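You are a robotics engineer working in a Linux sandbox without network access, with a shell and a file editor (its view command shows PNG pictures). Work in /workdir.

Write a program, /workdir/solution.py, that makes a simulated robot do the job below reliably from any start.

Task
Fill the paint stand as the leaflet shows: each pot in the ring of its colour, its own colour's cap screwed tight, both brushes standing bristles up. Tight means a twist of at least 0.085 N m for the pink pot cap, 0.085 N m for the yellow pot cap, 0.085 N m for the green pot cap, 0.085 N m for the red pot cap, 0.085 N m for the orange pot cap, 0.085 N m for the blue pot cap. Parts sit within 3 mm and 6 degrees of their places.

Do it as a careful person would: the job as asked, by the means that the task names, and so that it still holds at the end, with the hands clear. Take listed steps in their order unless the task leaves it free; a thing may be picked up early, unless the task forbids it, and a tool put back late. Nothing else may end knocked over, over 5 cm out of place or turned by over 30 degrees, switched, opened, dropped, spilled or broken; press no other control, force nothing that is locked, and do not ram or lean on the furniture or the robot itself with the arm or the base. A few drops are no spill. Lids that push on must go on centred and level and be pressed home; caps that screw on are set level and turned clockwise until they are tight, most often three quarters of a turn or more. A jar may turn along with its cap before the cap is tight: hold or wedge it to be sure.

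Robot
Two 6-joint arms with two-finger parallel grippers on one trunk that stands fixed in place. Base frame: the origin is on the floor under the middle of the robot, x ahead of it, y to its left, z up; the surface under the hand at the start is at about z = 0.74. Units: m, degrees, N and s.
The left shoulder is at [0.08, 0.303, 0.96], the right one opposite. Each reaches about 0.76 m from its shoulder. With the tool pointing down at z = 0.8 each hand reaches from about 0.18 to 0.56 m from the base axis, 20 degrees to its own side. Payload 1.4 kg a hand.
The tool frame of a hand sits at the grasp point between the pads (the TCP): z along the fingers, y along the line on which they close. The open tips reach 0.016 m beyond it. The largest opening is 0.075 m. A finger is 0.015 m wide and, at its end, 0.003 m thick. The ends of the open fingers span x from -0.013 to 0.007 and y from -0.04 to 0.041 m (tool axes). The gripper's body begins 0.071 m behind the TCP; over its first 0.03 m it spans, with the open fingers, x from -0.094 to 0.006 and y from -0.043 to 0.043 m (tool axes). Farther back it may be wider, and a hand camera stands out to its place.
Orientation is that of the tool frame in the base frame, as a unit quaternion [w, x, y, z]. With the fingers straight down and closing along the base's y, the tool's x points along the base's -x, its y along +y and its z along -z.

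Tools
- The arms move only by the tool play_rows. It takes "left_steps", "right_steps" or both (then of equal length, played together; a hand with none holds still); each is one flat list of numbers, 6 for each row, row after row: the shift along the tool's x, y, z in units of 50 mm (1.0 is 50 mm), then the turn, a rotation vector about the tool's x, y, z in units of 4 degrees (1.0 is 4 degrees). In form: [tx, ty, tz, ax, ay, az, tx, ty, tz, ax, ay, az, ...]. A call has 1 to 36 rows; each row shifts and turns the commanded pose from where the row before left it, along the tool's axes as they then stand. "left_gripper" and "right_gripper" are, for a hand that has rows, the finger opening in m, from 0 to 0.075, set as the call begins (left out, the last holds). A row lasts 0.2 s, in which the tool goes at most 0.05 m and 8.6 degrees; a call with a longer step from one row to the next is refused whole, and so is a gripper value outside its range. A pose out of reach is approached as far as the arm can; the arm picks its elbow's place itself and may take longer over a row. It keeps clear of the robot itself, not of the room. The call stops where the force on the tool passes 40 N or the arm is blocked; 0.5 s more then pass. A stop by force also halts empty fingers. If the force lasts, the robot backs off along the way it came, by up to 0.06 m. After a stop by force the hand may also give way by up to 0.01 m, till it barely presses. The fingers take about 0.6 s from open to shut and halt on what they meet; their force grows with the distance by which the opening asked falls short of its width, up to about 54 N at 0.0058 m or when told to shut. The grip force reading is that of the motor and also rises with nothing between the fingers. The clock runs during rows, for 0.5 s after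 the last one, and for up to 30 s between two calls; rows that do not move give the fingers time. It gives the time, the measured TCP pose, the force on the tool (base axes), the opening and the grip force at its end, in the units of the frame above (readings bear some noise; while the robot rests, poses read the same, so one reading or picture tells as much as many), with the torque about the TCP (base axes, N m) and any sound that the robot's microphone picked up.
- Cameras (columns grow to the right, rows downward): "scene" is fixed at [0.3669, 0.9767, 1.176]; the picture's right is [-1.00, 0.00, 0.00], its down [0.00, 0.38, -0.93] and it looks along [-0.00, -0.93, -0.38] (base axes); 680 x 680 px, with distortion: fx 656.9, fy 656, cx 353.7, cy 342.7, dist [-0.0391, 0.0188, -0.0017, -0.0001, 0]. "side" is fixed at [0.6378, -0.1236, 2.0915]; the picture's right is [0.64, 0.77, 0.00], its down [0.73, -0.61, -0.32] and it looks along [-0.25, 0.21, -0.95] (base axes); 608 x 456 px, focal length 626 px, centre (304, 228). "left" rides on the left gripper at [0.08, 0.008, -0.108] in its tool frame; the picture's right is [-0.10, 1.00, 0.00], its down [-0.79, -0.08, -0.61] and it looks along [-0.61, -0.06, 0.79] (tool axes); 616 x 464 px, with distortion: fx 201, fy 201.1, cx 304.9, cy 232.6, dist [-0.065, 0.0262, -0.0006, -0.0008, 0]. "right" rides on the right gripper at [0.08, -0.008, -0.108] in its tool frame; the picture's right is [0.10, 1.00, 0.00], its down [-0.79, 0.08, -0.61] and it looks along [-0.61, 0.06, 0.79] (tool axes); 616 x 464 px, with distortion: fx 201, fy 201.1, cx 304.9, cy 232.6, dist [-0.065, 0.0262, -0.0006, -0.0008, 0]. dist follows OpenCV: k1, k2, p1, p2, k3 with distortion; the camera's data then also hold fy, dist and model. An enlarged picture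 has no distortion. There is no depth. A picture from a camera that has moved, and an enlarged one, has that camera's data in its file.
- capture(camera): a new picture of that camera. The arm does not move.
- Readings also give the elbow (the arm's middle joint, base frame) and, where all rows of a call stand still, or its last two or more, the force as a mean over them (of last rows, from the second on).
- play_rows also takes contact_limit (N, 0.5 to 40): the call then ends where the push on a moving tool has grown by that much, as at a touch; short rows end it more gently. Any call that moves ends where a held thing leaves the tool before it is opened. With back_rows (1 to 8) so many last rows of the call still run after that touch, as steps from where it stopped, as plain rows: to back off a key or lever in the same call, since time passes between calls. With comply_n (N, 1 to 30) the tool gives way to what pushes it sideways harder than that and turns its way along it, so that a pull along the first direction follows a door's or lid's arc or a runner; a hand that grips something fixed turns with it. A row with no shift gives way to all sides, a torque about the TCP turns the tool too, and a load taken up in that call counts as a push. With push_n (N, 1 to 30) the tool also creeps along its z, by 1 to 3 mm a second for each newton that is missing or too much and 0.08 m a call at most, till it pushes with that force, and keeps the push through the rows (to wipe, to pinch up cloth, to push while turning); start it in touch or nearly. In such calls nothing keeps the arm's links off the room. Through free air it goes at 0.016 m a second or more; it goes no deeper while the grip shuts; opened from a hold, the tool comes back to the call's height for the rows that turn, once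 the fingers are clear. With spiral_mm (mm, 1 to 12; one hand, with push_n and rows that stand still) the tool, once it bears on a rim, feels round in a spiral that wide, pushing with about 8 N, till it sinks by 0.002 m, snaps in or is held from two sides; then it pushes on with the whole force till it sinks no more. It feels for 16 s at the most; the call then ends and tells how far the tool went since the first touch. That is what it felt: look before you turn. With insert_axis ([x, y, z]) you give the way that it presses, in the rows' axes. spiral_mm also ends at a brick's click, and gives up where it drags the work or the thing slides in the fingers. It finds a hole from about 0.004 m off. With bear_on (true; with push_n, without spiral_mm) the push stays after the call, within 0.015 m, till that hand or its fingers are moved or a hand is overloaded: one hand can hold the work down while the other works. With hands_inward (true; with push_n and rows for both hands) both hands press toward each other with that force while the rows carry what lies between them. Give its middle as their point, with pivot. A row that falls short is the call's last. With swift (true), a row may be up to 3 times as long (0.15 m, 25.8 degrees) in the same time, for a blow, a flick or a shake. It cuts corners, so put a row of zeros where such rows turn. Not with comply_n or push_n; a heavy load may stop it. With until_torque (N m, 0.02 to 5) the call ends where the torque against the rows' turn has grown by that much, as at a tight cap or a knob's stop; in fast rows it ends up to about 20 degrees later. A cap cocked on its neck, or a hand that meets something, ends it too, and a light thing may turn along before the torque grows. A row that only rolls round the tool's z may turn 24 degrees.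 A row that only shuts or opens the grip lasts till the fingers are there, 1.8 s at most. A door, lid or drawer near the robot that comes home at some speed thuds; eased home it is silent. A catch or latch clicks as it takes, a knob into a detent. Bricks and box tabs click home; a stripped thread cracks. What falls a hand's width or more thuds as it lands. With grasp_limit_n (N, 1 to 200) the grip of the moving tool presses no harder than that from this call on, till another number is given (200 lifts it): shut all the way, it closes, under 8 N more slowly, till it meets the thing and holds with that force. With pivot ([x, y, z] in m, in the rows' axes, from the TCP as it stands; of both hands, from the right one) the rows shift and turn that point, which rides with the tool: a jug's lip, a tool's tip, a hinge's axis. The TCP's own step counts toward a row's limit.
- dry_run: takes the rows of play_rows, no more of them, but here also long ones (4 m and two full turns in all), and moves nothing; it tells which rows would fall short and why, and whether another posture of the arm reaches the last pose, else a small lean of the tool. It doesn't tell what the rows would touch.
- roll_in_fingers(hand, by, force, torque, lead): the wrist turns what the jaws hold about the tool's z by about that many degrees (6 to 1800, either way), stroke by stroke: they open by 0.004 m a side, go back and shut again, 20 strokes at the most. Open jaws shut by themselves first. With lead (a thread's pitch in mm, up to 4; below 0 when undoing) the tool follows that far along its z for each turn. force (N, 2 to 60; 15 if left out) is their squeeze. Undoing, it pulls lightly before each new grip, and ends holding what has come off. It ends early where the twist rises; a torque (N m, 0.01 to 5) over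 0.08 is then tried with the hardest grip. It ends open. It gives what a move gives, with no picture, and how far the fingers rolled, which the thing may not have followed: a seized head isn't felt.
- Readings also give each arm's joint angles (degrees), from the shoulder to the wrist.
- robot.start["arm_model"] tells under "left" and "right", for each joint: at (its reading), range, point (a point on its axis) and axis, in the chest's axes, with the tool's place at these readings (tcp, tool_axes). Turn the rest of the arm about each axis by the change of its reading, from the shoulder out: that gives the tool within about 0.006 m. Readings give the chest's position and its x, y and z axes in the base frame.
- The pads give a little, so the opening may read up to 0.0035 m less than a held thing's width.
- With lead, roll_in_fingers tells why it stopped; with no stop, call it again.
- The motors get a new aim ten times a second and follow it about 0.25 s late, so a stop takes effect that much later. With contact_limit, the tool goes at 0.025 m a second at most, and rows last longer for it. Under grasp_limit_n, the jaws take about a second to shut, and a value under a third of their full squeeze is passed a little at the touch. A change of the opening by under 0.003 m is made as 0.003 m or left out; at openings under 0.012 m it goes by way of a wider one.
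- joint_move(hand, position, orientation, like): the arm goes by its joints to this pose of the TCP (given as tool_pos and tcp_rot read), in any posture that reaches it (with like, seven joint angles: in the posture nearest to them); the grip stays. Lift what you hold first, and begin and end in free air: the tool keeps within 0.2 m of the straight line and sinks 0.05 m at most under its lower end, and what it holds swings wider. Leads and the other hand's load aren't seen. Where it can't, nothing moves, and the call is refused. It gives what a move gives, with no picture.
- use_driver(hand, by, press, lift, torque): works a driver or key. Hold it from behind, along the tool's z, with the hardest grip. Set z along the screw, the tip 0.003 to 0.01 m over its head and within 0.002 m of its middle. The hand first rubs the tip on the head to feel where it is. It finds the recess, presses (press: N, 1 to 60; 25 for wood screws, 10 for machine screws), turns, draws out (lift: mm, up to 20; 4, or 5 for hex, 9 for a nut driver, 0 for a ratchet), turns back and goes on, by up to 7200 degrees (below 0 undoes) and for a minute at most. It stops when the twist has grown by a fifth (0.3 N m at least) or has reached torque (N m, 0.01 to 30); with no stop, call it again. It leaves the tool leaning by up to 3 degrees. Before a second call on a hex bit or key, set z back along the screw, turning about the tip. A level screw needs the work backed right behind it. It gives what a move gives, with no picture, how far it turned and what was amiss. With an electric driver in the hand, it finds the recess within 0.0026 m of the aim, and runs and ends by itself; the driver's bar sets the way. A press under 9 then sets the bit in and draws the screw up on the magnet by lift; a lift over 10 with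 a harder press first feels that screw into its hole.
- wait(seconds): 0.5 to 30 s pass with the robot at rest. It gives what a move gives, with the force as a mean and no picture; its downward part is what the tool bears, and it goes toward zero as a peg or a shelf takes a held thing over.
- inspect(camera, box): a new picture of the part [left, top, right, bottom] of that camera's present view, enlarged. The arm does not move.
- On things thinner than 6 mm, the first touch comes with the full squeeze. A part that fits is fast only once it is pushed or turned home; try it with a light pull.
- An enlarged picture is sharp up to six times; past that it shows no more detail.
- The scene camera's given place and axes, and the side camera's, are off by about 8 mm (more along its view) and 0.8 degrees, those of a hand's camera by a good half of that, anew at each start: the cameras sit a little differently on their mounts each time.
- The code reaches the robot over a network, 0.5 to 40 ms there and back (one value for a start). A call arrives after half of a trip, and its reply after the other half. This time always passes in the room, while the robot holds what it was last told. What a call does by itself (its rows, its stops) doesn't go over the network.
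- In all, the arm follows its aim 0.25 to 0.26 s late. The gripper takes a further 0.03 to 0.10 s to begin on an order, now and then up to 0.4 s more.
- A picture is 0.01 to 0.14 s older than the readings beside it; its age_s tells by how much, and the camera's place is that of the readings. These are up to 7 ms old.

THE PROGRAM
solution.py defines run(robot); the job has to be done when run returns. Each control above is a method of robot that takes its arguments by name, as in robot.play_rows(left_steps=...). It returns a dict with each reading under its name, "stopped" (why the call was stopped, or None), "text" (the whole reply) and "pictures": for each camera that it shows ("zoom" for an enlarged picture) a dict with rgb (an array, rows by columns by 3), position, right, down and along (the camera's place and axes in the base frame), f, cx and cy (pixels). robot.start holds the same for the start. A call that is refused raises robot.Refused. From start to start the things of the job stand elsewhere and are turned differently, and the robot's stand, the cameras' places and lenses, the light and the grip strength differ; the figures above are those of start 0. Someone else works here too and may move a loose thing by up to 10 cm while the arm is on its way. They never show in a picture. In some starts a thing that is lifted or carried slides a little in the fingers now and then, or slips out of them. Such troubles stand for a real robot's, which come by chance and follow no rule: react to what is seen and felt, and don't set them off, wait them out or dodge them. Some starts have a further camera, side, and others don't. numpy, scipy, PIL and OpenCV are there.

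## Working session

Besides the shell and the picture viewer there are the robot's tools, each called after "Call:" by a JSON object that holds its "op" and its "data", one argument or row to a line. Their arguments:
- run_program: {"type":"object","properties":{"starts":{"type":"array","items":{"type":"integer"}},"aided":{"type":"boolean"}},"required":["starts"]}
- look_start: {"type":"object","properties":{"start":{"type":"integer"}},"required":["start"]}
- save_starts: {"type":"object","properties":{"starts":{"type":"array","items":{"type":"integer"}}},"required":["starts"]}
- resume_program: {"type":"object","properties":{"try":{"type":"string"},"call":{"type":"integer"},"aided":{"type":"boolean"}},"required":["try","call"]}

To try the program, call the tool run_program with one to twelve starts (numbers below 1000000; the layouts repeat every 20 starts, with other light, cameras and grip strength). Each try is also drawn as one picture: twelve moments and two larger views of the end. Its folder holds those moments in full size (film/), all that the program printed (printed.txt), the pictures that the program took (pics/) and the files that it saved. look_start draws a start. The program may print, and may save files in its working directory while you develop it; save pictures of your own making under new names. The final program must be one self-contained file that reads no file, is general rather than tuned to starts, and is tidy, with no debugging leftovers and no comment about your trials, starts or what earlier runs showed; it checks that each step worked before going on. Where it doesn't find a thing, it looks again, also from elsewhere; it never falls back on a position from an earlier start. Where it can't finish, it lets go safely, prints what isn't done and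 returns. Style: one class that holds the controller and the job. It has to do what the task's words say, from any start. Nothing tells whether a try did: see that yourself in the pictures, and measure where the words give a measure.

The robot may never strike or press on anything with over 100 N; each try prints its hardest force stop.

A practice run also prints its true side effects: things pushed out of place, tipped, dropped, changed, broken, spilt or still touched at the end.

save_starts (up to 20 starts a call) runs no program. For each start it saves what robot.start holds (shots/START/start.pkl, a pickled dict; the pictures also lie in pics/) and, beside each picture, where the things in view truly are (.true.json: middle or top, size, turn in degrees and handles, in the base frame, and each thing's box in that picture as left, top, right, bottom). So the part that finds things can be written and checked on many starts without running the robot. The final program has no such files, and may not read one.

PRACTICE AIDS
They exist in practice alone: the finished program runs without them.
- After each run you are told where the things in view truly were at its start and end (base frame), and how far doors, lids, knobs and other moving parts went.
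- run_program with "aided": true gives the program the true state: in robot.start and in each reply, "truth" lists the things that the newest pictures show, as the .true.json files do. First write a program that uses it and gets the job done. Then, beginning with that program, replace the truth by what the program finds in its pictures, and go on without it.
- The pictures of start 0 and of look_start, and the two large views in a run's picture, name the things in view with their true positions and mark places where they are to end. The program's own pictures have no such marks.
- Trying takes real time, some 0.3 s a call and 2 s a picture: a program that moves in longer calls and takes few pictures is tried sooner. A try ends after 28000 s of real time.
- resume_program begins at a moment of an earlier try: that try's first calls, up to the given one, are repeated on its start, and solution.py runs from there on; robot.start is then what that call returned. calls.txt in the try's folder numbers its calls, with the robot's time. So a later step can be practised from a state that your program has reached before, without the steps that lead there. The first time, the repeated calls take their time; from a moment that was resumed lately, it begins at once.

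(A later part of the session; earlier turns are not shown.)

```bash
cd /workdir && cat src/10_geometry.py src/20_vision.py
```

```text
"""Fills the paint stand in the leaflet's order: six pots, six caps, two brushes."""
from itertools import product
from types import SimpleNamespace

import cv2
import numpy as np
from scipy.linalg import block_diag
from scipy.ndimage import gaussian_filter1d
from scipy.optimize import differential_evolution, least_squares, linear_sum_assignment, minimize
from scipy.spatial.transform import Rotation

DEG = np.pi / 180
MM = 0.001
UP = np.array([0.0, 0.0, 1.0])
NO_FORCE = np.zeros(3)
HANDS = ("left", "right")
Setback = RuntimeError  # raised where a step did not work and has to be tried again

# The arms. Joints: base, shoulder, elbow, wrist pitch, wrist yaw, roll.
BASE = {"left": np.array([0.06, 0.3, 0.96]), "right": np.array([0.06, -0.3, 0.96])}
SHOULDER, UPPER_ARM, FOREARM, WRIST = 0.02, 0.264, np.array([0.245, 0.0, 0.06]), 0.074
WRIST_TO_TCP = np.array([-0.044, 0.0, -0.1663])
TOOL_DOWN = np.diag([-1.0, 1.0, -1.0])
JOINT_RANGE = np.array([[-148, 148], [-88, 118], [14, 175], [-88, 88], [-88, 88], [-118, 118]]) * DEG
JOINT_LAG = np.array([0.25, 0.55, 0.35, 0.25, 0.38, 0.28]) * DEG
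LEAST_ELBOW = 38 * DEG
BEAM_X, BEAM_Z = 0.175, 0.86
STIFFNESS = np.array([80.0, 80.0, 80.0, 10.0, 10.0, 10.0])
ARM_DOUBT = np.r_[np.array([0.5, 1.5, 1.5, 1.5, 1.5, 1.5, 0, 0.1, 0.3, 0.3, 0.3, 0]) * DEG, [4 * MM] * 3, DEG, DEG, 2 * DEG]
BACKLASH = np.r_[[0.07 * DEG] * 6, [0] * 6, [0.3 * MM] * 3, [0] * 3]

# The hands, in the tool's frame. Balls (x, y, z, radius) cover them; a finger's y counts from its pad.
TIP_CORNER = np.array([5.0, 1.5, 16.0]) * MM
PAD = np.array([-1.0, 0.0, 11.0]) * MM
FINGER_BALLS = np.array([[2, 2, 13, 3], [-4, 2, 13, 3], [1, 3, 3, 5], [-9, 3, 2, 5], [0, 5, -10, 7],
                         [-15, 5, -10, 7], [-2, 7, -25, 9], [-28, 7, -25, 9], [-5, 12, -48, 14],
                         [-50, 9, -45, 13], [-90, 9, -50, 13]]) * MM
BODY_BALLS = np.array([[85, 0, -115, 19], [50, 0, -115, 12], [15, 0, -115, 12], [-15, 0, -85, 25],
                       [-80, 0, -85, 28], [-44, 0, -130, 35]]) * MM

# The stand, in its own frame: the origin is the middle of its top.
TABLE_Z, TRAY_Z, TRAY_RIM_Z, STAND_Z = 0.74, 0.745, 0.76, 0.774
STAND_HALF = np.array([0.145, 0.075])
STAND_DOUBT, STAND_CREEP = np.array([0.05, 0.05, 0.3]), np.array([0.1 * MM, 0.1 * MM, 0.03 * DEG])
WELLS = {"green": (0.064, 0.034), "yellow": (0.0, 0.034), "pink": (-0.064, 0.034),
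         "blue": (0.064, -0.034), "orange": (0.0, -0.034), "red": (-0.064, -0.034)}
BRUSH_HOLES = ((0.122, 0.034), (-0.122, 0.034))
FREE_CORNERS = ((0.118, -0.042), (-0.118, -0.042))
RING_OUTER, RING_INNER, HOLE_RADIUS = 24.55 * MM, 18.1 * MM, 7.65 * MM
RING_HUE = {"pink": 47, "yellow": -87, "green": -162, "red": 10, "orange": -37, "blue": 114}

# The parts are round. Heights on them count from the middle of their foot.
LENGTH = {"pot": 0.036, "cap": 0.012, "brush": 0.136}
RADIUS = {"pot": 0.016, "cap": 0.016, "brush": 0.007}
OPENING = {"pot": 0.048, "cap": 0.046, "brush": 0.032}
SEAT = {"pot": -0.013, "cap": 0.014, "brush": -0.027}
RIM, THREAD_START, PITCH = 0.023, 0.017, 0.0025
HANDLE_GRIP, FERRULE_GRIP, BRUSH_REST_Z = 0.045, 0.098, 0.762

# How the hands work. An approach is the turn and tilt that a hand prefers; each setback brings on the next.
# A lookout is a distance from the arm's base, a turn inward and a tilt.
GRIP_FORCE, PRESS_FORCE, WEDGE_FORCE = 30, 26, 10
TIGHT, ROLL_FRICTION, LEAST_TURN, MOST_TURN = 0.085, 0.03, 450 * DEG, 900 * DEG
HOVER = 0.05 * UP
HOOK_TILT, HOOK_OFFSET = 5 * DEG, 3 * MM
APPROACHES = np.array([[0, 15], [30, 25], [-30, 8], [-30, 25], [30, 8], [55, 15], [-55, 15]]) * DEG
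LOOKOUTS = ((0.25, 0, -8), (0.42, 0, 10), (0.42, 30, 10), (0.26, 35, -8), (0.49, 5, 25), (0.49, 35, 25),
            (0.38, -30, 10), (0.34, 65, 5))

# Each paint's range of hues and least saturation, and the lines on each part that pictures are matched with:
# (radius, height, which half) for circles, (radius, from height, to height) for sides, in millimetres.
PAINTS = {"green": (-175, -115, 0.3), "yellow": (-105, -73, 0.62), "orange": (-73, -22, 0.58), "red": (-22, 15, 0.42),
          "pink": (15, 43, 0.4), "purple": (38, 75, 0.3), "blue": (85, 140, 0.27)}
WOOD = np.array([0.18, -0.29])
CIRCLES = {"pot": ((14.35, 35.5, "far"), (16.1, 19.05, "near"), (15.7, 4.55, "near")),
           "cap": ((11.3, 12.0, "whole"), (14.95, 11.5, "far"), (15.6, 0.3, "near")),
           "brush": ((5.5, 0.0, "near"), (6.2, 88.0, "band"))}
SIDES = {"pot": (14.35, 34, 35), "cap": (15.68, 1, 9), "brush": (7.0, 4, 72)}
ROUGHLY, WIDELY = (10, 10, 6), (20, 20, 20)
REACHES = np.array([10, 6, 3, 1.5, 0.8]) * MM

# A fallen pot or cap is matched as a cylinder of this radius and half length. Its surface has three zones, with
# borders that count along its profile from the edge of its foot, and with shares of paint, black, white and other.
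CYLINDERS = {"pot": (0.0143, 0.017), "cap": (0.0157, 0.006)}
BORDERS = {"pot": (0.003, 0.0175), "cap": (-0.0017, 0.0164)}
SHARES = {"pot": ((0.7, 0.07, 0.15, 0.08), (0.35, 0.15, 0.42, 0.08), (0.87, 0.03, 0.06, 0.04)),
          "cap": ((0.7, 0.12, 0.08, 0.1), (0.02, 0.85, 0.07, 0.06), (0.45, 0.08, 0.42, 0.05))}
LEANS = ((0, 63 * DEG), (80 * DEG, 100 * DEG), (170 * DEG, np.pi))
LEVEL = np.cos(12 * DEG)


# ---------------------------------------------------------------- geometry

def rot_x(a):
    c, s = np.cos(a), np.sin(a)
    return np.array([[1, 0, 0], [0, c, -s], [0, s, c]])


def rot_y(a):
    c, s = np.cos(a), np.sin(a)
    return np.array([[c, 0, s], [0, 1, 0], [-s, 0, c]])


def rot_z(a):
    c, s = np.cos(a), np.sin(a)
    return np.array([[c, -s, 0], [s, c, 0], [0, 0, 1]])


def rot(vector):
    return cv2.Rodrigues(np.asarray(vector, float))[0]


def rotvec(matrix):
    return Rotation.from_matrix(matrix).as_rotvec()


def norm(v):
    return np.linalg.norm(v, axis=-1)


def unit(v):
    return v / (norm(v)[..., None] + 1e-12)


def wrap(angle):
    return (angle + np.pi) % (2 * np.pi) - np.pi


def align(a, b):
    """The smallest rotation that takes the direction a to the direction b."""
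    axis = np.cross(a, b)
    return rot(unit(axis) * np.arctan2(norm(axis), a @ b))


def tool(heading, tilt):
    """Fingers closing level, facing along heading, tilted forward from straight down."""
    return rot_z(heading) @ rot_y(-tilt) @ TOOL_DOWN


def grasp_pose(foot, axis, height, tilt, heading):
    """The tool's pose with the pads at this height on a part, tilted from the part's axis."""
    R = align(UP, axis) @ tool(heading, tilt) if axis[2] > -0.9 else align(-UP, axis) @ tool(heading, tilt - np.pi)
    return foot + height * axis - R @ PAD, R


def grasps(kind):
    """The grasps that suit a kind of part: the pads' height on it and the tool's tilt."""
    if kind == "brush":
        return [(FERRULE_GRIP, tilt) for tilt in np.arange(45, 76, 5) * DEG]
    lowest = 0.016 if kind == "pot" else 0.001
    return [(lowest + 0.005 * np.cos(tilt) + 0.007 * np.sin(tilt), tilt) for tilt in np.arange(0, 56, 5) * DEG]


def grasps_from_above(part):
    """The grasps that take a part as it lies, to pass it on."""
    lean = np.arccos(part.axis[2])
    heights = {"brush": (HANDLE_GRIP, FERRULE_GRIP), "cap": (0.005,), "pot": (0.009, 0.015)[int(lean < LEANS[0][1]):]}
    return list(product(heights[part.kind], np.add.outer([lean, -lean], np.arange(-10, 41, 5) * DEG).ravel()))


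def level_headings(axis, near):
    """The headings at which the fingers close level on a part with this axis, the nearest first."""
    if abs(axis[2]) > LEVEL:
        headings = near + np.arange(-180, 180, 10) * DEG
    else:
        headings = np.arctan2(axis[1], axis[0]) + np.array([0, np.pi])
    return sorted(headings, key=lambda heading: abs(wrap(heading - near)))


def facing(direction):
    return np.array([np.cos(direction), np.sin(direction), 0.0])


def other(hand):
    return HANDS[1 - HANDS.index(hand)]


def bearing(hand, point):
    return np.arctan2(point[1] - BASE[hand][1], point[0] - BASE[hand][0])


def forward(hand, q):
    """The tool's place and axes, with a point on each joint's axis and that axis."""
    turret = rot_z(q[0])
    shoulder = BASE[hand] + turret[:, 0] * SHOULDER
    elbow = shoulder + (turret @ rot_y(q[1]))[:, 2] * UPPER_ARM
    knuckle = elbow + turret @ rot_y(q[1] + q[2] - np.pi / 2) @ FOREARM
    pitched = turret @ rot_y(q[1] + q[2] + q[3] - np.pi)
    wrist = knuckle - pitched[:, 2] * WRIST
    flange = pitched @ rot_x(q[4]) @ rot_z(q[5])
    points = np.array([BASE[hand], shoulder, elbow, knuckle, wrist, wrist])
    axes = np.array([UP, turret[:, 1], turret[:, 1], turret[:, 1], pitched[:, 0], flange[:, 2]])
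    return wrist + flange @ WRIST_TO_TCP, flange @ TOOL_DOWN, points, axes


def jacobian(hand, q, offset=np.zeros(3)):
    """How the joints move and turn a point that rides with the tool."""
    p, R, points, axes = forward(hand, q)
    return np.vstack([np.cross(axes, p + R @ offset - points).T, axes.T])


def inverse(hand, p, R, margin=0.0):
    """The joint angles for a tool pose, or None where the arm cannot take it."""
    flange = R @ TOOL_DOWN
    w = p - flange @ WRIST_TO_TCP - BASE[hand]
    turret = np.arctan2(w[1], w[0])
    n = rot_z(-turret) @ flange
    pitch = np.arctan2(n[0, 2], n[2, 2])
    out, up = np.hypot(w[0], w[1]) + WRIST * np.sin(pitch) - SHOULDER, w[2] + WRIST * np.cos(pitch)
    fore = np.hypot(FOREARM[0], FOREARM[2])
    cosine = (out ** 2 + up ** 2 - UPPER_ARM ** 2 - fore ** 2) / (2 * UPPER_ARM * fore)
    if abs(cosine) > 1:
        return None
    bend = np.arccos(cosine)
    shoulder = np.arctan2(out, up) - np.arctan2(fore * np.sin(bend), UPPER_ARM + fore * cosine)
    elbow = bend + np.arctan2(FOREARM[2], FOREARM[0])
    q = np.array([turret, shoulder, elbow, pitch + np.pi - shoulder - elbow,
                  -np.arcsin(np.clip(n[1, 2], -1, 1)), np.arctan2(n[1, 0], n[1, 1])])
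    inside = (q > JOINT_RANGE[:, 0] + margin) & (q < JOINT_RANGE[:, 1] - margin)
    return q if inside.all() else None


def joint_steps(hand, start, end):
    """Even steps from one set of joint angles to another, one for each row."""
    way = norm(forward(hand, end)[0] - forward(hand, start)[0])
    count = int(np.ceil(max(way / 0.03, np.abs(end - start).max() / (6 * DEG)) - 0.02))
    return [start + (end - start) * (step + 1) / count for step in range(count)]


def weight_torques(hand, q):
    """Roughly what the arm's weight asks of each joint, less its usual value (N m)."""
    _, R, points, axes = forward(hand, q)
    centres = np.vstack([(points[1:4] + points[2:5]) / 2, points[4] + R[:, 2] * 0.06])
    moments = np.cross(centres[None] - points[:, None], -9.8 * UP) @ axes[:, :, None]
    masses = np.array([[0, 0, 0, 0], [1.2, 1, 0.45, 1], [0, 1, 0.45, 1], [0, 0, 0.45, 1],
                       [0, 0, 0, 1], [0, 0, 0, 0]])
    return (masses * moments[..., 0]).sum(1) - [0, 9.5, 5, 0.4, 0, 0]


def bent_pose(hand, q, errors):
    """Where the fingers truly are, given joint zeros, sag and a fixed offset of the hand."""
    p, R = forward(hand, q + errors[:6] + errors[6:12] * weight_torques(hand, q))[:2]
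    return p + R @ errors[12:15], R @ rot(errors[15:18])


def hand_balls(p, R, opening):
    """Balls that cover both fingers and then the rest of the hand."""
    finger = FINGER_BALLS + [0, opening / 2, 0, 0]
    balls = np.vstack([finger, finger * [1, -1, 1, 1], BODY_BALLS])
    return np.c_[p + balls[:, :3] @ R.T, balls[:, 3]]


def make_part(kind, colour, place):
    """A part's record. It lies at foot and axis, or sits at held_foot and held_axis in the frame of a hand.

    home is its place in the stand's frame, and spot is where it is there, once it has been put in."""
    return SimpleNamespace(kind=kind, colour=colour, name=f"{colour} {kind}", home=np.r_[place, SEAT[kind]],
                           foot=None, axis=UP, hand=None, held_foot=None, held_axis=None,
                           lean=2 * DEG, onward=[], spot=None, misses=0, tight=kind != "cap", done=False)


def distance_to_part(points, kind, foot, axis):
    along = (points - foot) @ axis
    beside = norm(points - foot - along[:, None] * axis) - RADIUS[kind]
    beyond = np.abs(along - LENGTH[kind] / 2) - LENGTH[kind] / 2
    return np.hypot(np.maximum(beside, 0), np.maximum(beyond, 0))


def read_pose(reply, hand):
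    w, x, y, z = reply[hand + "_tcp_rot"]
    return np.array(reply[hand + "_tool_pos"], float), Rotation.from_quat([x, y, z, w]).as_matrix()


def read_joints(reply, hand):
    """The joint readings, sharpened by the finer reading of the tool's pose."""
    q = (np.array(reply[hand + "_joint angles"])[[0, 1, 3, 4, 5, 6]] - [0, 0, 0, 0, 90, 0]) * DEG
    q *= [-1, 1, 1, 1, 1, 1] if hand == "left" else [1, 1, 1, 1, -1, -1]
    (p, R), (p0, R0) = read_pose(reply, hand), forward(hand, q)[:2]
    weights = np.repeat([1 / (0.08 * MM), 1 / (0.06 * DEG)], 3)
    rows = np.vstack([jacobian(hand, q) * weights[:, None], np.eye(6) / (0.035 * DEG)])
    misses = np.r_[np.r_[p - p0, rotvec(R @ R0.T)] * weights, np.zeros(6)]
    return q + np.linalg.lstsq(rows, misses, rcond=None)[0]


# ---------------------------------------------------------------- pictures

def make_view(picture, p, R, cast):
    """A picture with its lens, its colour cast and the best known place and axes of its camera."""
    return SimpleNamespace(rgb=picture["rgb"].astype(np.float32), p=p, R=R, cast=cast,
                           f=np.array([picture["f"], picture.get("fy", picture["f"])]),
                           centre=np.array([picture["cx"], picture["cy"]]) - 0.5,
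                           dist=np.array(picture.get("dist", np.zeros(5)))[:4])


def pixels(view, points):
    """Pixels of points that are given in the camera's frame."""
    depth = np.maximum(points[..., 2], 1e-3)
    x, y = np.clip(points[..., 0] / depth, -4, 4), np.clip(points[..., 1] / depth, -4, 4)
    k1, k2, p1, p2 = view.dist
    r2 = x * x + y * y
    gain = 1 + k1 * r2 + k2 * r2 * r2
    return np.stack([x * gain + 2 * p1 * x * y + p2 * (r2 + 2 * x * x),
                     y * gain + p1 * (r2 + 2 * y * y) + 2 * p2 * x * y], -1) * view.f + view.centre


def project(view, points):
    return pixels(view, (points - view.p) @ view.R)


def sample(view, uv):
    """The colours at these pixels; black outside the picture."""
    grid = uv.astype(np.float32).reshape(-1, uv.shape[-2], 2)
    return cv2.remap(view.rgb, grid, None, cv2.INTER_LINEAR).reshape(*uv.shape[:-1], 3)


def chroma(rgb):
    """Red and blue over green, as logarithms: brightness drops out, a colour cast is a shift."""
    level = np.log(rgb + 8.0)
    return np.stack([level[..., 0] - level[..., 1], level[..., 2] - level[..., 1]], -1)


def wood_chroma(rgb, cast):
    """The tint of the wood among these colours."""
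    rgb = rgb.reshape(-1, 3)[::7]
    tints, wood = chroma(rgb[rgb[:, 1] > 60]), WOOD + cast
    for radius in (0.13, 0.1, 0.07):
        near = tints[norm(tints - wood) < radius]
        if len(near) > 100:
            wood = np.median(near, 0)
    return wood


def along_hue(tints, degrees):
    """How far tints go along a hue, and how far they lie beside it."""
    c, s = np.cos(degrees * DEG), np.sin(degrees * DEG)
    return tints @ [c, s], np.abs(tints @ [-s, c])


def circle(count):
    angles = np.arange(count) * 2 * np.pi / count
    return np.stack([np.cos(angles), np.sin(angles), np.zeros(count)], 1)


def find_edges(view, uv, normals, reach, gap, fits):
    """Looks along each normal for the sharpest step whose two sides pass fits(before, after).

    reach and gap are in pixels. Gives each step's distance from uv, NaN where there is none."""
    count, index = len(uv), np.arange(61)[None]
    half = np.broadcast_to(reach + gap, count)[:, None]
    spacing = half / 30
    colours = sample(view, uv[:, None] + ((index - 30) * spacing)[..., None] * normals[:, None])
    side = np.maximum(np.round(np.broadcast_to(gap, count)[:, None] / spacing).astype(int), 1)
    rows = np.arange(count)[:, None]
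    before, after = colours[rows, np.clip(index - side, 0, 60)], colours[rows, np.clip(index + side, 0, 60)]
    valid = fits(before, after) & (index >= side) & (index <= 60 - side)
    valid &= (before.max(-1) > 0) & (after.max(-1) > 0)
    strength = norm(gaussian_filter1d(colours, 1.5, axis=1, order=1)) * valid
    best = strength.argmax(1)[:, None]
    a, b = before[rows, best], after[rows, best]
    share = ((colours - b) * (a - b)).sum(-1) / (((a - b) ** 2).sum(-1) + 1)
    offset = best - side - 30.5 + (share * (np.abs(index - best) <= side)).sum(1, keepdims=True)
    return np.where(strength.max(1) > 0, (offset * spacing)[:, 0], np.nan)


def outline_normals(view, points, tangents, outward):
    """Pixels of outline points (camera frame), their outward normals and the pixels per metre."""
    uv = pixels(view, points)
    along = pixels(view, points + 1e-4 * tangents) - uv
    normals = unit(np.stack([along[:, 1], -along[:, 0]], 1))
    scale = (normals * (pixels(view, points + 1e-4 * outward) - uv)).sum(1) / 1e-4
    return uv, normals * np.sign(scale)[:, None], np.abs(scale)


def ring_mask(rgb, wood, colour):
    along, beside = along_hue(chroma(rgb) - wood, RING_HUE[colour])
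    return (along > (0.45 if colour == "blue" else 0.28)) & (beside < 0.45 * along) & (rgb.max(-1) > 45)


def ring_scores(rgb, wood, colour, step):
    """For a picture of the stand's plane: how much each place looks like that ring's middle."""
    size = int(0.03 / step)
    radius = np.hypot(*np.mgrid[-size:size + 1, -size:size + 1]) * step
    band = (radius > RING_INNER) & (radius < RING_OUTER)
    rest = (radius < RING_INNER - 3 * MM) | ((radius > RING_OUTER + 2 * MM) & (radius < 0.03))
    kernel = (band / band.sum() - rest / rest.sum()).astype(np.float32)
    mask = ring_mask(rgb, wood, colour).astype(np.float32)
    return cv2.filter2D(mask, -1, kernel, borderType=cv2.BORDER_CONSTANT)


def spot_stand(view):
    """The stand's rough place (x, y, turn) and how well its rings match, from any view."""
    step = 2.5 * MM
    xs, ys = np.arange(0.15, 0.85, step), np.arange(-0.4, 0.45, step)
    grid = np.stack([*np.meshgrid(xs, ys), np.full((len(ys), len(xs)), STAND_Z)], -1)
    rgb = sample(view, project(view, grid))
    wood = wood_chroma(rgb, view.cast)
    scores = {colour: cv2.dilate(np.maximum(ring_scores(rgb, wood, colour, step), 0), np.ones((7, 7)))
              for colour in WELLS}
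    best = (0.0, None)
    for turn in np.arange(0, 360, 4) * DEG:
        total = 0
        for colour, well in WELLS.items():
            shift = np.c_[np.eye(2), -rot_z(turn)[:2, :2] @ well / step]
            total = total + cv2.warpAffine(scores[colour], shift, (len(xs), len(ys)))
        total = cv2.GaussianBlur(total, (0, 0), 1.5)
        row, column = np.unravel_index(total.argmax(), total.shape)
        if total[row, column] > best[0]:
            best = (total[row, column], np.array([xs[column], ys[row], turn]))
    return best


def match_rings(view, R, t, wood):
    """Shifts the stand's pose in the camera's frame till the rings lie on their colours."""
    step = 2 * MM
    x, y = np.meshgrid(np.arange(-100, 101) * step, np.arange(-85, 86) * step)
    uv = pixels(view, np.stack([x, y, 0 * x], -1) @ R.T + t)
    rgb, model, seen = sample(view, uv), [], []
    scores = {colour: ring_scores(rgb, wood, colour, step) for colour in WELLS}
    together = sum(np.roll(cv2.dilate(scores[colour], np.ones((9, 9))), [-round(v / step) for v in well], (1, 0))
                   for colour, well in WELLS.items())
    common = (cv2.GaussianBlur(together, (0, 0), 2) * (1 - np.hypot(x, y) / 0.25) * (np.hypot(x, y) < 0.1)).argmax()
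    for colour, (wx, wy) in WELLS.items():
        near = scores[colour] * (np.hypot(x - wx - x.flat[common], y - wy - y.flat[common]) < 0.025)
        peak = np.unravel_index(near.argmax(), near.shape)
        if near[peak] > 0.25:
            model.append([wx, wy, 0])
            seen.append(uv[peak])
    if len(model) < 2:
        return R, t

    def misses(d):
        off = pixels(view, model @ (rot(d[:3]) @ R).T + t + d[3:]) - seen
        return np.r_[off.ravel() * 150 / view.f[0], d[:3] / 0.04, d[3:] / 0.01]

    d = least_squares(misses, np.zeros(6), loss="soft_l1").x
    return rot(d[:3]) @ R, t + d[3:]


def ring_edges(view, R, t, reach, wood):
    """Points of the rings' and holes' edges: in the stand's frame, in the picture, and their normals."""
    spokes, found = circle(48), []
    edges = [(colour, well, *edge) for colour, well in WELLS.items()
             for edge in ((RING_OUTER, 1, 2 * MM), (RING_INNER, -1, MM))]
    for colour, middle, radius, sign, gap in edges + [(None, hole, HOLE_RADIUS, 1, MM) for hole in BRUSH_HOLES]:
        def fits(within, beyond):
            bare = (norm(chroma(beyond) - wood) < 0.27) & (beyond.min(-1) > 25)
            if colour:
                return bare & ring_mask(within, wood, colour) & (beyond.sum(-1) > 0.8 * within.sum(-1))
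            return bare & (within.sum(-1) < 0.7 * beyond.sum(-1)) & (within[..., 2] < within[..., 1] + 3)

        model = np.r_[middle, 0] + radius * spokes
        points = model @ R.T + t
        uv, normals, scale = outline_normals(view, points, np.cross(UP, spokes) @ R.T, sign * spokes @ R.T)
        offset = find_edges(view, uv, normals, np.clip(reach * scale, 2, 40), np.clip(gap * scale, 1.2, 4), fits)
        keep = ~np.isnan(offset) & (points[:, 2] > 0.02) & (scale > 330)
        found.append(np.c_[model, uv + (offset[:, None] + 0.35) * normals, normals][keep])
    return np.vstack(found)


def fit_stand(view, place, axes, rough):
    """The stand's pose in the camera's frame, with the fit's information matrix, or None."""
    R, t, wood = view.R.T @ axes, view.R.T @ (place - view.p), wood_chroma(view.rgb, view.cast)
    if rough:
        R, t = match_rings(view, R, t, wood)
    for reach, scale in ((8 * MM, 4.0), (4 * MM, 2.0), (2 * MM, 1.0), (MM, 0.5))[not rough:]:
        edges = ring_edges(view, R, t, reach, wood)
        if len(edges) < 28:
            return None

        def misses(d):
            off = pixels(view, edges[:, :3] @ (rot(d[:3]) @ R).T + t + d[3:]) - edges[:, 3:5]
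            return np.r_[(off * edges[:, 5:]).sum(1), d[:3] / 0.05, d[3:] / 0.02]

        fit = least_squares(misses, np.zeros(6), loss="cauchy", f_scale=scale, x_scale=[1, 1, 1, 0.1, 0.1, 0.1])
        R, t = rot(fit.x[:3]) @ R, t + fit.x[3:]
    good = np.abs(fit.fun[:-6]) < 0.8
    if good.sum() < 28 or good.mean() < 0.55 or norm(rotvec(view.R @ R @ axes.T)) > 15 * DEG:
        return None
    return R, t, fit.jac.T @ fit.jac


def find_tip(view, guess, ahead):
    """The pixel of a fingertip's end near the guess; ahead is the way that the finger points."""
    size = int(view.f[0] * 0.1)
    across = np.array([-ahead[1], ahead[0]])
    a, b = np.mgrid[-size:size + 1, -size:size + 1]
    rgb = cv2.GaussianBlur(sample(view, guess - a[..., None] * ahead + b[..., None] * across), (0, 0), 0.8)
    level = rgb.max(-1)
    dark = np.percentile(level[-size // 3:], 10)
    light = np.percentile(level[:size], 70)
    mask = cv2.morphologyEx((level < dark + 0.4 * (light - dark)).astype(np.uint8), cv2.MORPH_OPEN, np.ones((5, 5)))
    labels = cv2.connectedComponents(mask)[1]
    if light < 2 * dark or not labels[-1].any():
        return None
    finger = labels == np.bincount(labels[-1][labels[-1] > 0]).argmax()
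    top, millimetre = finger.any(1).argmax(), view.f[0] / 145
    columns = np.nonzero(finger[top + 1:top + int(1.5 * millimetre)])[1]
    if top == 0 or not len(columns) or np.ptp(columns) > 6 * millimetre:
        return None
    return guess + (size - top + 0.5) * ahead + (columns.mean() - size) * across
```

```bash
cd /workdir && cat src/30_parts.py
```

```text
def paint_mask(rgb, cast, colour, strength=1.0):
    (low, high, least), tints = PAINTS[colour], chroma(rgb) - cast
    hue = np.arctan2(tints[..., 1], tints[..., 0]) / DEG
    return (hue > low) & (hue < high) & (norm(tints) > least * strength)


def plan_view(view, height, centre, half, step):
    """The picture laid flat on a level plane: the plane's points and their colours."""
    offsets = np.arange(-half, half, step)
    x, y = np.meshgrid(centre[0] + offsets, centre[1] + offsets)
    grid = np.stack([x, y, np.full_like(x, height)], -1)
    ahead = ((grid - view.p) @ view.R)[..., 2:] > 0.02
    return grid, sample(view, project(view, grid)) * ahead


def ring_mean(mask, inner, outer, step, weight=None):
    """For each pixel, the mean of a mask over a ring round it; weight is a function of the direction."""
    size = int(outer / step) + 1
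    y, x = np.mgrid[-size:size + 1, -size:size + 1] * step
    band = (np.hypot(x, y) >= inner) & (np.hypot(x, y) <= outer)
    kernel = band / band.sum() * (weight(np.arctan2(y, x)) if weight else 1)
    return cv2.filter2D(mask.astype(np.float32), -1, kernel.astype(np.float32), borderType=cv2.BORDER_CONSTANT)


def spot_upright(view, kind, colours, floor, centre, half):
    """For each colour, the best match for a pot or cap that stands at this height: score and foot."""
    step = 1.25 * MM
    grid, rgb = plan_view(view, floor + LENGTH[kind], centre, half + 0.02, step)
    away, whole = unit((grid - view.p)[..., :2]), ring_mean(rgb.max(-1) > 0, 0, 0.018, step) > 0.97
    level, plain = rgb.max(-1) / np.percentile(view.rgb[::4, ::4].max(-1), 80), norm(chroma(rgb) - view.cast) < 0.5
    black, glare, found = plain & (level < 0.45), plain & (level > 0.3), {}
    for colour in colours:
        paint = paint_mask(rgb, view.cast, colour, 1.5 if kind == "pot" else 0.9)
        if kind == "pot":
            # The mouth is all paint, or glare within paint; beyond it and beside it there is none.
            mouth = (ring_mean(paint, 0.0095, 0.0135, step) + ring_mean(paint | glare, 0, 0.0095, step)) / 2
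            beyond = [ring_mean(paint, 0.016, 0.02, step, weight) for weight in (None, np.cos, np.sin)]
            score = mouth - beyond[0] - beyond[1] * away[..., 0] - beyond[2] * away[..., 1]
        else:
            # A coloured and white label in a black rim.
            label = np.minimum(ring_mean(paint, 0, 0.0115, step) / 0.35, 1) * ring_mean(~black, 0, 0.0105, step)
            score = label * ring_mean(black, 0.0128, 0.015, step)
        peak = np.unravel_index((score * whole).argmax(), score.shape)
        found[colour] = (score[peak] * whole[peak], grid[peak] - LENGTH[kind] * UP)
    return found


def spot_brushes(view, height, centre, half):
    """The foot and axis of each brush that lies at this height."""
    step = 1.25 * MM
    grid, rgb = plan_view(view, height, centre, half, step)
    mask = cv2.morphologyEx(paint_mask(rgb, view.cast, "purple").astype(np.uint8), cv2.MORPH_OPEN, np.ones((3, 3)))
    count, labels = cv2.connectedComponents(mask)
    found = []
    for label in range(1, count):
        points = grid[labels == label]
        if not 700 < len(points) * (step / MM) ** 2 < 2500:
            continue
        middle = points.mean(0)
        axis, across = np.linalg.svd(points - middle, full_matrices=False)[2][:2]
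        along = (points - middle) @ axis
        if not 0.07 < np.ptp(along) < 0.11 or np.ptp((points - middle) @ across) > 0.03:
            continue

        def evidence(tip):
            """How well the handle's lines match with the tip this way, and how clearly something shows beyond it."""
            line = middle + np.outer(np.linspace(0.055, 0.085, 12), tip)
            strips = sample(view, project(view, line + np.array([-0.013, 0, 0.013])[:, None, None] * across))
            contrast = norm(np.diff(np.log(strips + 8), axis=0)).min(0) * (strips.max(-1) > 0).all(0)
            return 70 * contrast.mean() + max(match_lines(view, "brush", "purple", middle - 0.044 * tip, tip, 0.01,
                                                          2 * DEG, 0, REACHES[first:])[0] for first in (0, 1))

        lead = evidence(axis) - evidence(-axis)
        if abs(lead) > 5:
            found.append((middle - 0.044 * np.sign(lead) * axis, np.sign(lead) * axis))
    return found


def outline(kind, foot, axis):
    """A part's lines as seen from the origin: its frame, then rows of (point, tangent, outward, line).
    Seen from below, the whole edge of its foot shows."""
    toward = unit(axis * (foot @ axis) - foot)
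    frame = np.c_[toward, np.cross(axis, toward), axis]
    radius, low, high = np.array(SIDES[kind]) * MM
    grazing = np.arccos(min(radius / (-foot @ toward), 0.95))
    rows = []
    for index, (r, height, half) in enumerate(CIRCLES[kind]):
        spokes = circle(56)
        near = (spokes[:, 0] > np.cos(grazing)) | (height == 0 and foot @ axis > 0)
        spokes = spokes[{"whole": near | ~near, "far": ~near}.get(half, near)]
        outward = spokes * (half != "band") + UP * {"whole": 0, "near": -1}.get(half, 1)
        rows.append(np.c_[(r * spokes + height * UP) * MM, np.cross(UP, spokes), unit(outward), np.full(len(spokes), index)])
    for side in (facing(grazing), facing(-grazing)):
        rows.append([np.r_[radius * side + height * UP, UP, side, -1]
                     for height in np.linspace(low, high, int((high - low) / (2 * MM)) + 2)])
    return frame, np.vstack(rows)


def edge_test(view, kind, colour, lines):
    """Tells from the colours inside and outside whether a step is one of these lines of a part."""
    line = lines[:, None]

    def fits(inside, outside):
        ratio = (inside.max(-1) + 6) / (outside.max(-1) + 6)
        plain_inside, plain_outside = (norm(chroma(rgb) - view.cast) < 0.5 for rgb in (inside, outside))
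        if kind == "cap":
            return np.where(line == 0, (ratio > 1.3) & plain_outside, plain_inside & (ratio < 0.65))
        painted, bare = paint_mask(inside, view.cast, colour), ~paint_mask(outside, view.cast, colour)
        if kind == "brush":
            # Toward its edges the glossy handle mirrors the wood and looks redder.
            return (painted | paint_mask(inside, view.cast, "pink") & (ratio < 0.8)) & bare
        # A pot's lines: its rim, the coloured band on its label, and the lower end of its label or paint.
        change = chroma(inside) - chroma(outside)
        along, beside = along_hue(change, np.mean(PAINTS[colour][:2]))
        band = (along > np.maximum(0.2, beside)) & plain_outside & (ratio < 1.3)
        lettering = (ratio > 1.5) | (ratio < 0.6) & (norm(change) < 0.1)
        return np.select([line == 1, line == 2], [band, ~lettering & (norm(inside - outside) > 10)],
                         (painted | (ratio < 0.5)) & bare)
    return fits


def match_lines(view, kind, colour, foot, axis, slack, lean, hidden, reaches):
    """Draws a part's lines onto the edges in a picture, looking less far round them at each pass.

    Gives the count of points that match (0 if the main lines do not), the foot and the axis."""
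    guess, upright = (foot - view.p) @ view.R, axis @ view.R
    d, sideways = np.zeros(5), outline(kind, guess, upright)[0][:, :2]
    for reach in reaches:
        turn = rot(sideways @ d[3:])
        frame, rows = outline(kind, guess + d[:3], turn @ upright)
        rows = rows[rows[:, 2] >= hidden]
        points, tangents, outward = (rows[:, first:first + 3] @ frame.T for first in (0, 3, 6))
        uv, normals, density = outline_normals(view, guess + d[:3] + points, tangents, outward)
        sharpness = view.f[0] / norm(guess + d[:3] + points)
        gap = np.clip(0.7 * MM * np.maximum(density, 0.4 * sharpness), 1.2, 5)
        offset = find_edges(view, uv, normals, np.maximum(reach * sharpness, 1.5), gap, edge_test(view, kind, colour, rows[:, 9]))
        seen = ~np.isnan(offset)
        if seen.sum() < 15:
            return 0, foot, axis
        model, found = points[seen] @ turn, (uv + offset[:, None] * normals)[seen]

        def misses(d):
            off = pixels(view, guess + d[:3] + model @ rot(sideways @ d[3:]).T) - found
            return (off * normals[seen]).sum(1) / sharpness[seen]

        def costs(d):
            relative = misses(d) / (0.22 * reach)
            return np.r_[0.35 * np.sign(relative) * np.sqrt(np.log1p(relative ** 2)), view.R @ d[:3] / slack, d[3:] / lean]

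        d = least_squares(costs, d, x_scale=[MM, MM, MM, DEG, DEG]).x
    good = np.zeros(len(rows), bool)
    good[seen] = np.abs(misses(d)) < np.maximum(0.35 * MM, 0.8 / sharpness[seen])
    view.dbgs = getattr(view, "dbgs", []) + [(rows, uv, normals, offset, sharpness, good, seen, misses(d))]  #DBG
    shares = {line: good[rows[:, 9] == line].mean() for line in set(rows[:, 9])}
    sound = shares[-1 if kind == "brush" else 0] > 0.45 and (kind != "pot" or hidden or shares[1] + shares[2] > 0.4)
    return good.sum() * sound, view.p + view.R @ (guess + d[:3]), view.R @ rot(sideways @ d[3:]) @ upright


def fit_part(view, kind, colour, foot, axis, slack, lean, hidden=0.0):
    """A part's foot and axis as a picture shows them, from a guess, or None.

    slack is how far the foot may be off along the base's axes, lean how far the axis may be,
    and hidden how much of it a hole or another hand covers."""
    starts = [(foot, REACHES[first:]) for first in (2, 1, 0)]
    if slack[0] > REACHES[0]:
        shifts = np.vstack([0.7 * circle(6), 1.4 * circle(12)]) * slack[0] @ align(UP, unit(foot - view.p)).T
        starts += [(foot + shift, REACHES) for shift in shifts]
    fits = [match_lines(view, kind, colour, start, axis, slack, lean, hidden, reaches) for start, reaches in starts]
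    count, foot, axis = max(fits, key=lambda fit: fit[0])
    return (foot, axis) if count else None


def colour_classes(view, points, colour, well, filled):
    """What shows at these points: 0 this paint, 1 black, 2 white or grey, 3 something else, 4 nothing that tells.

    The paint of the ring round this well tells nothing, nor that of its pot, if it is filled."""
    rgb, rays = sample(view, project(view, points)), points - view.p
    level, tint = rgb.max(-1) / np.percentile(view.rgb[::4, ::4].max(-1), 80), norm(chroma(rgb) - view.cast)
    off = [norm(view.p + rays * (middle[2] - view.p[2]) / rays[..., 2:] - middle)
           for middle in well + np.outer([0, RIM / 2, RIM], UP)]
    known = (off[0] > RING_INNER - MM) & (off[0] < RING_OUTER + 2 * MM) | filled & (np.min(off, 0) < RING_INNER)
    paint = paint_mask(rgb, view.cast, colour)
    return np.select([(level == 0) | paint & known, paint, (level < 0.45) & (tint < 0.5), tint < 0.22], [4, 0, 1, 2], 3)


def zones_met(kind, rays, middles, axes):
    """For cylinders with these middles and axes, the zone that each ray from the origin meets first; 3 for none."""
    radius, half = CYLINDERS[kind]
    rise, level = axes @ rays.T + 1e-9, (middles * axes).sum(1)[:, None]
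    a, b, c = 1 - rise ** 2 + 1e-8, middles @ rays.T - level * rise, norm(middles)[:, None] ** 2 - level ** 2
    chord = np.sqrt(np.maximum(b * b - a * (c - radius ** 2), 0)) / a
    entry = np.maximum(b / a - chord, level / rise - half / np.abs(rise))
    met = entry < np.minimum(b / a + chord, level / rise + half / np.abs(rise))
    height, inward = entry * rise - level, radius - np.sqrt(np.abs(c - 2 * b * entry + a * entry ** 2))
    return np.where(met, np.digitize(half + height + np.sign(height) * inward, BORDERS[kind]), 3)


def fit_fallen(view, kind, colour, well, guess, flatness):
    """The best match for a pot or cap in any posture, with its middle near the guess: score, foot and axis.

    flatness is what a match loses if the part neither stands nor lies flat."""
    offsets = np.arange(-24, 25) * 1.5 * MM
    plane = np.array([(x, y, 0) for x in offsets for y in offsets])
    points = guess + plane @ align(-UP, unit(guess - view.p)).T
    classes, rays = colour_classes(view, points, colour, well, kind == "cap"), unit(points - view.p)
    around = np.bincount(classes[norm(plane) > 0.03], minlength=5)[:4] + 1
    odds = np.pad(np.log(SHARES[kind] / (around / around.sum() + 0.05)), (0, 1))[:, classes]

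    def unpack(x, y, z, lean, turn):
        way = guess - view.p + np.stack([x, y, 0 * z], -1)
        axis = np.stack([np.sin(lean) * np.cos(turn), np.sin(lean) * np.sin(turn), np.cos(lean)], -1)
        return way + way * (z / way[..., 2])[..., None], axis

    def cost(v):
        score = odds[zones_met(kind, rays, *unpack(*v)), np.arange(len(rays))].sum(1)
        return (v[2] / (2 * MM)) ** 2 + flatness * np.abs(np.sin(2 * v[3])) - score

    fits = [differential_evolution(cost, [(-0.015, 0.015), (-0.015, 0.015), (-0.004, 0.025), leans, (-4, 4)], seed=0,
                                   popsize=10, maxiter=40, tol=0.002, polish=False, vectorized=True, updating="deferred")
            for leans in LEANS]
    best = min(fits, key=lambda fit: fit.fun)
    middle, axis = unpack(*best.x)
    if abs(axis[2]) > LEVEL:
        axis = np.sign(axis[2]) * UP
    return -best.fun, view.p + middle - axis * LENGTH[kind] / 2, axis
```

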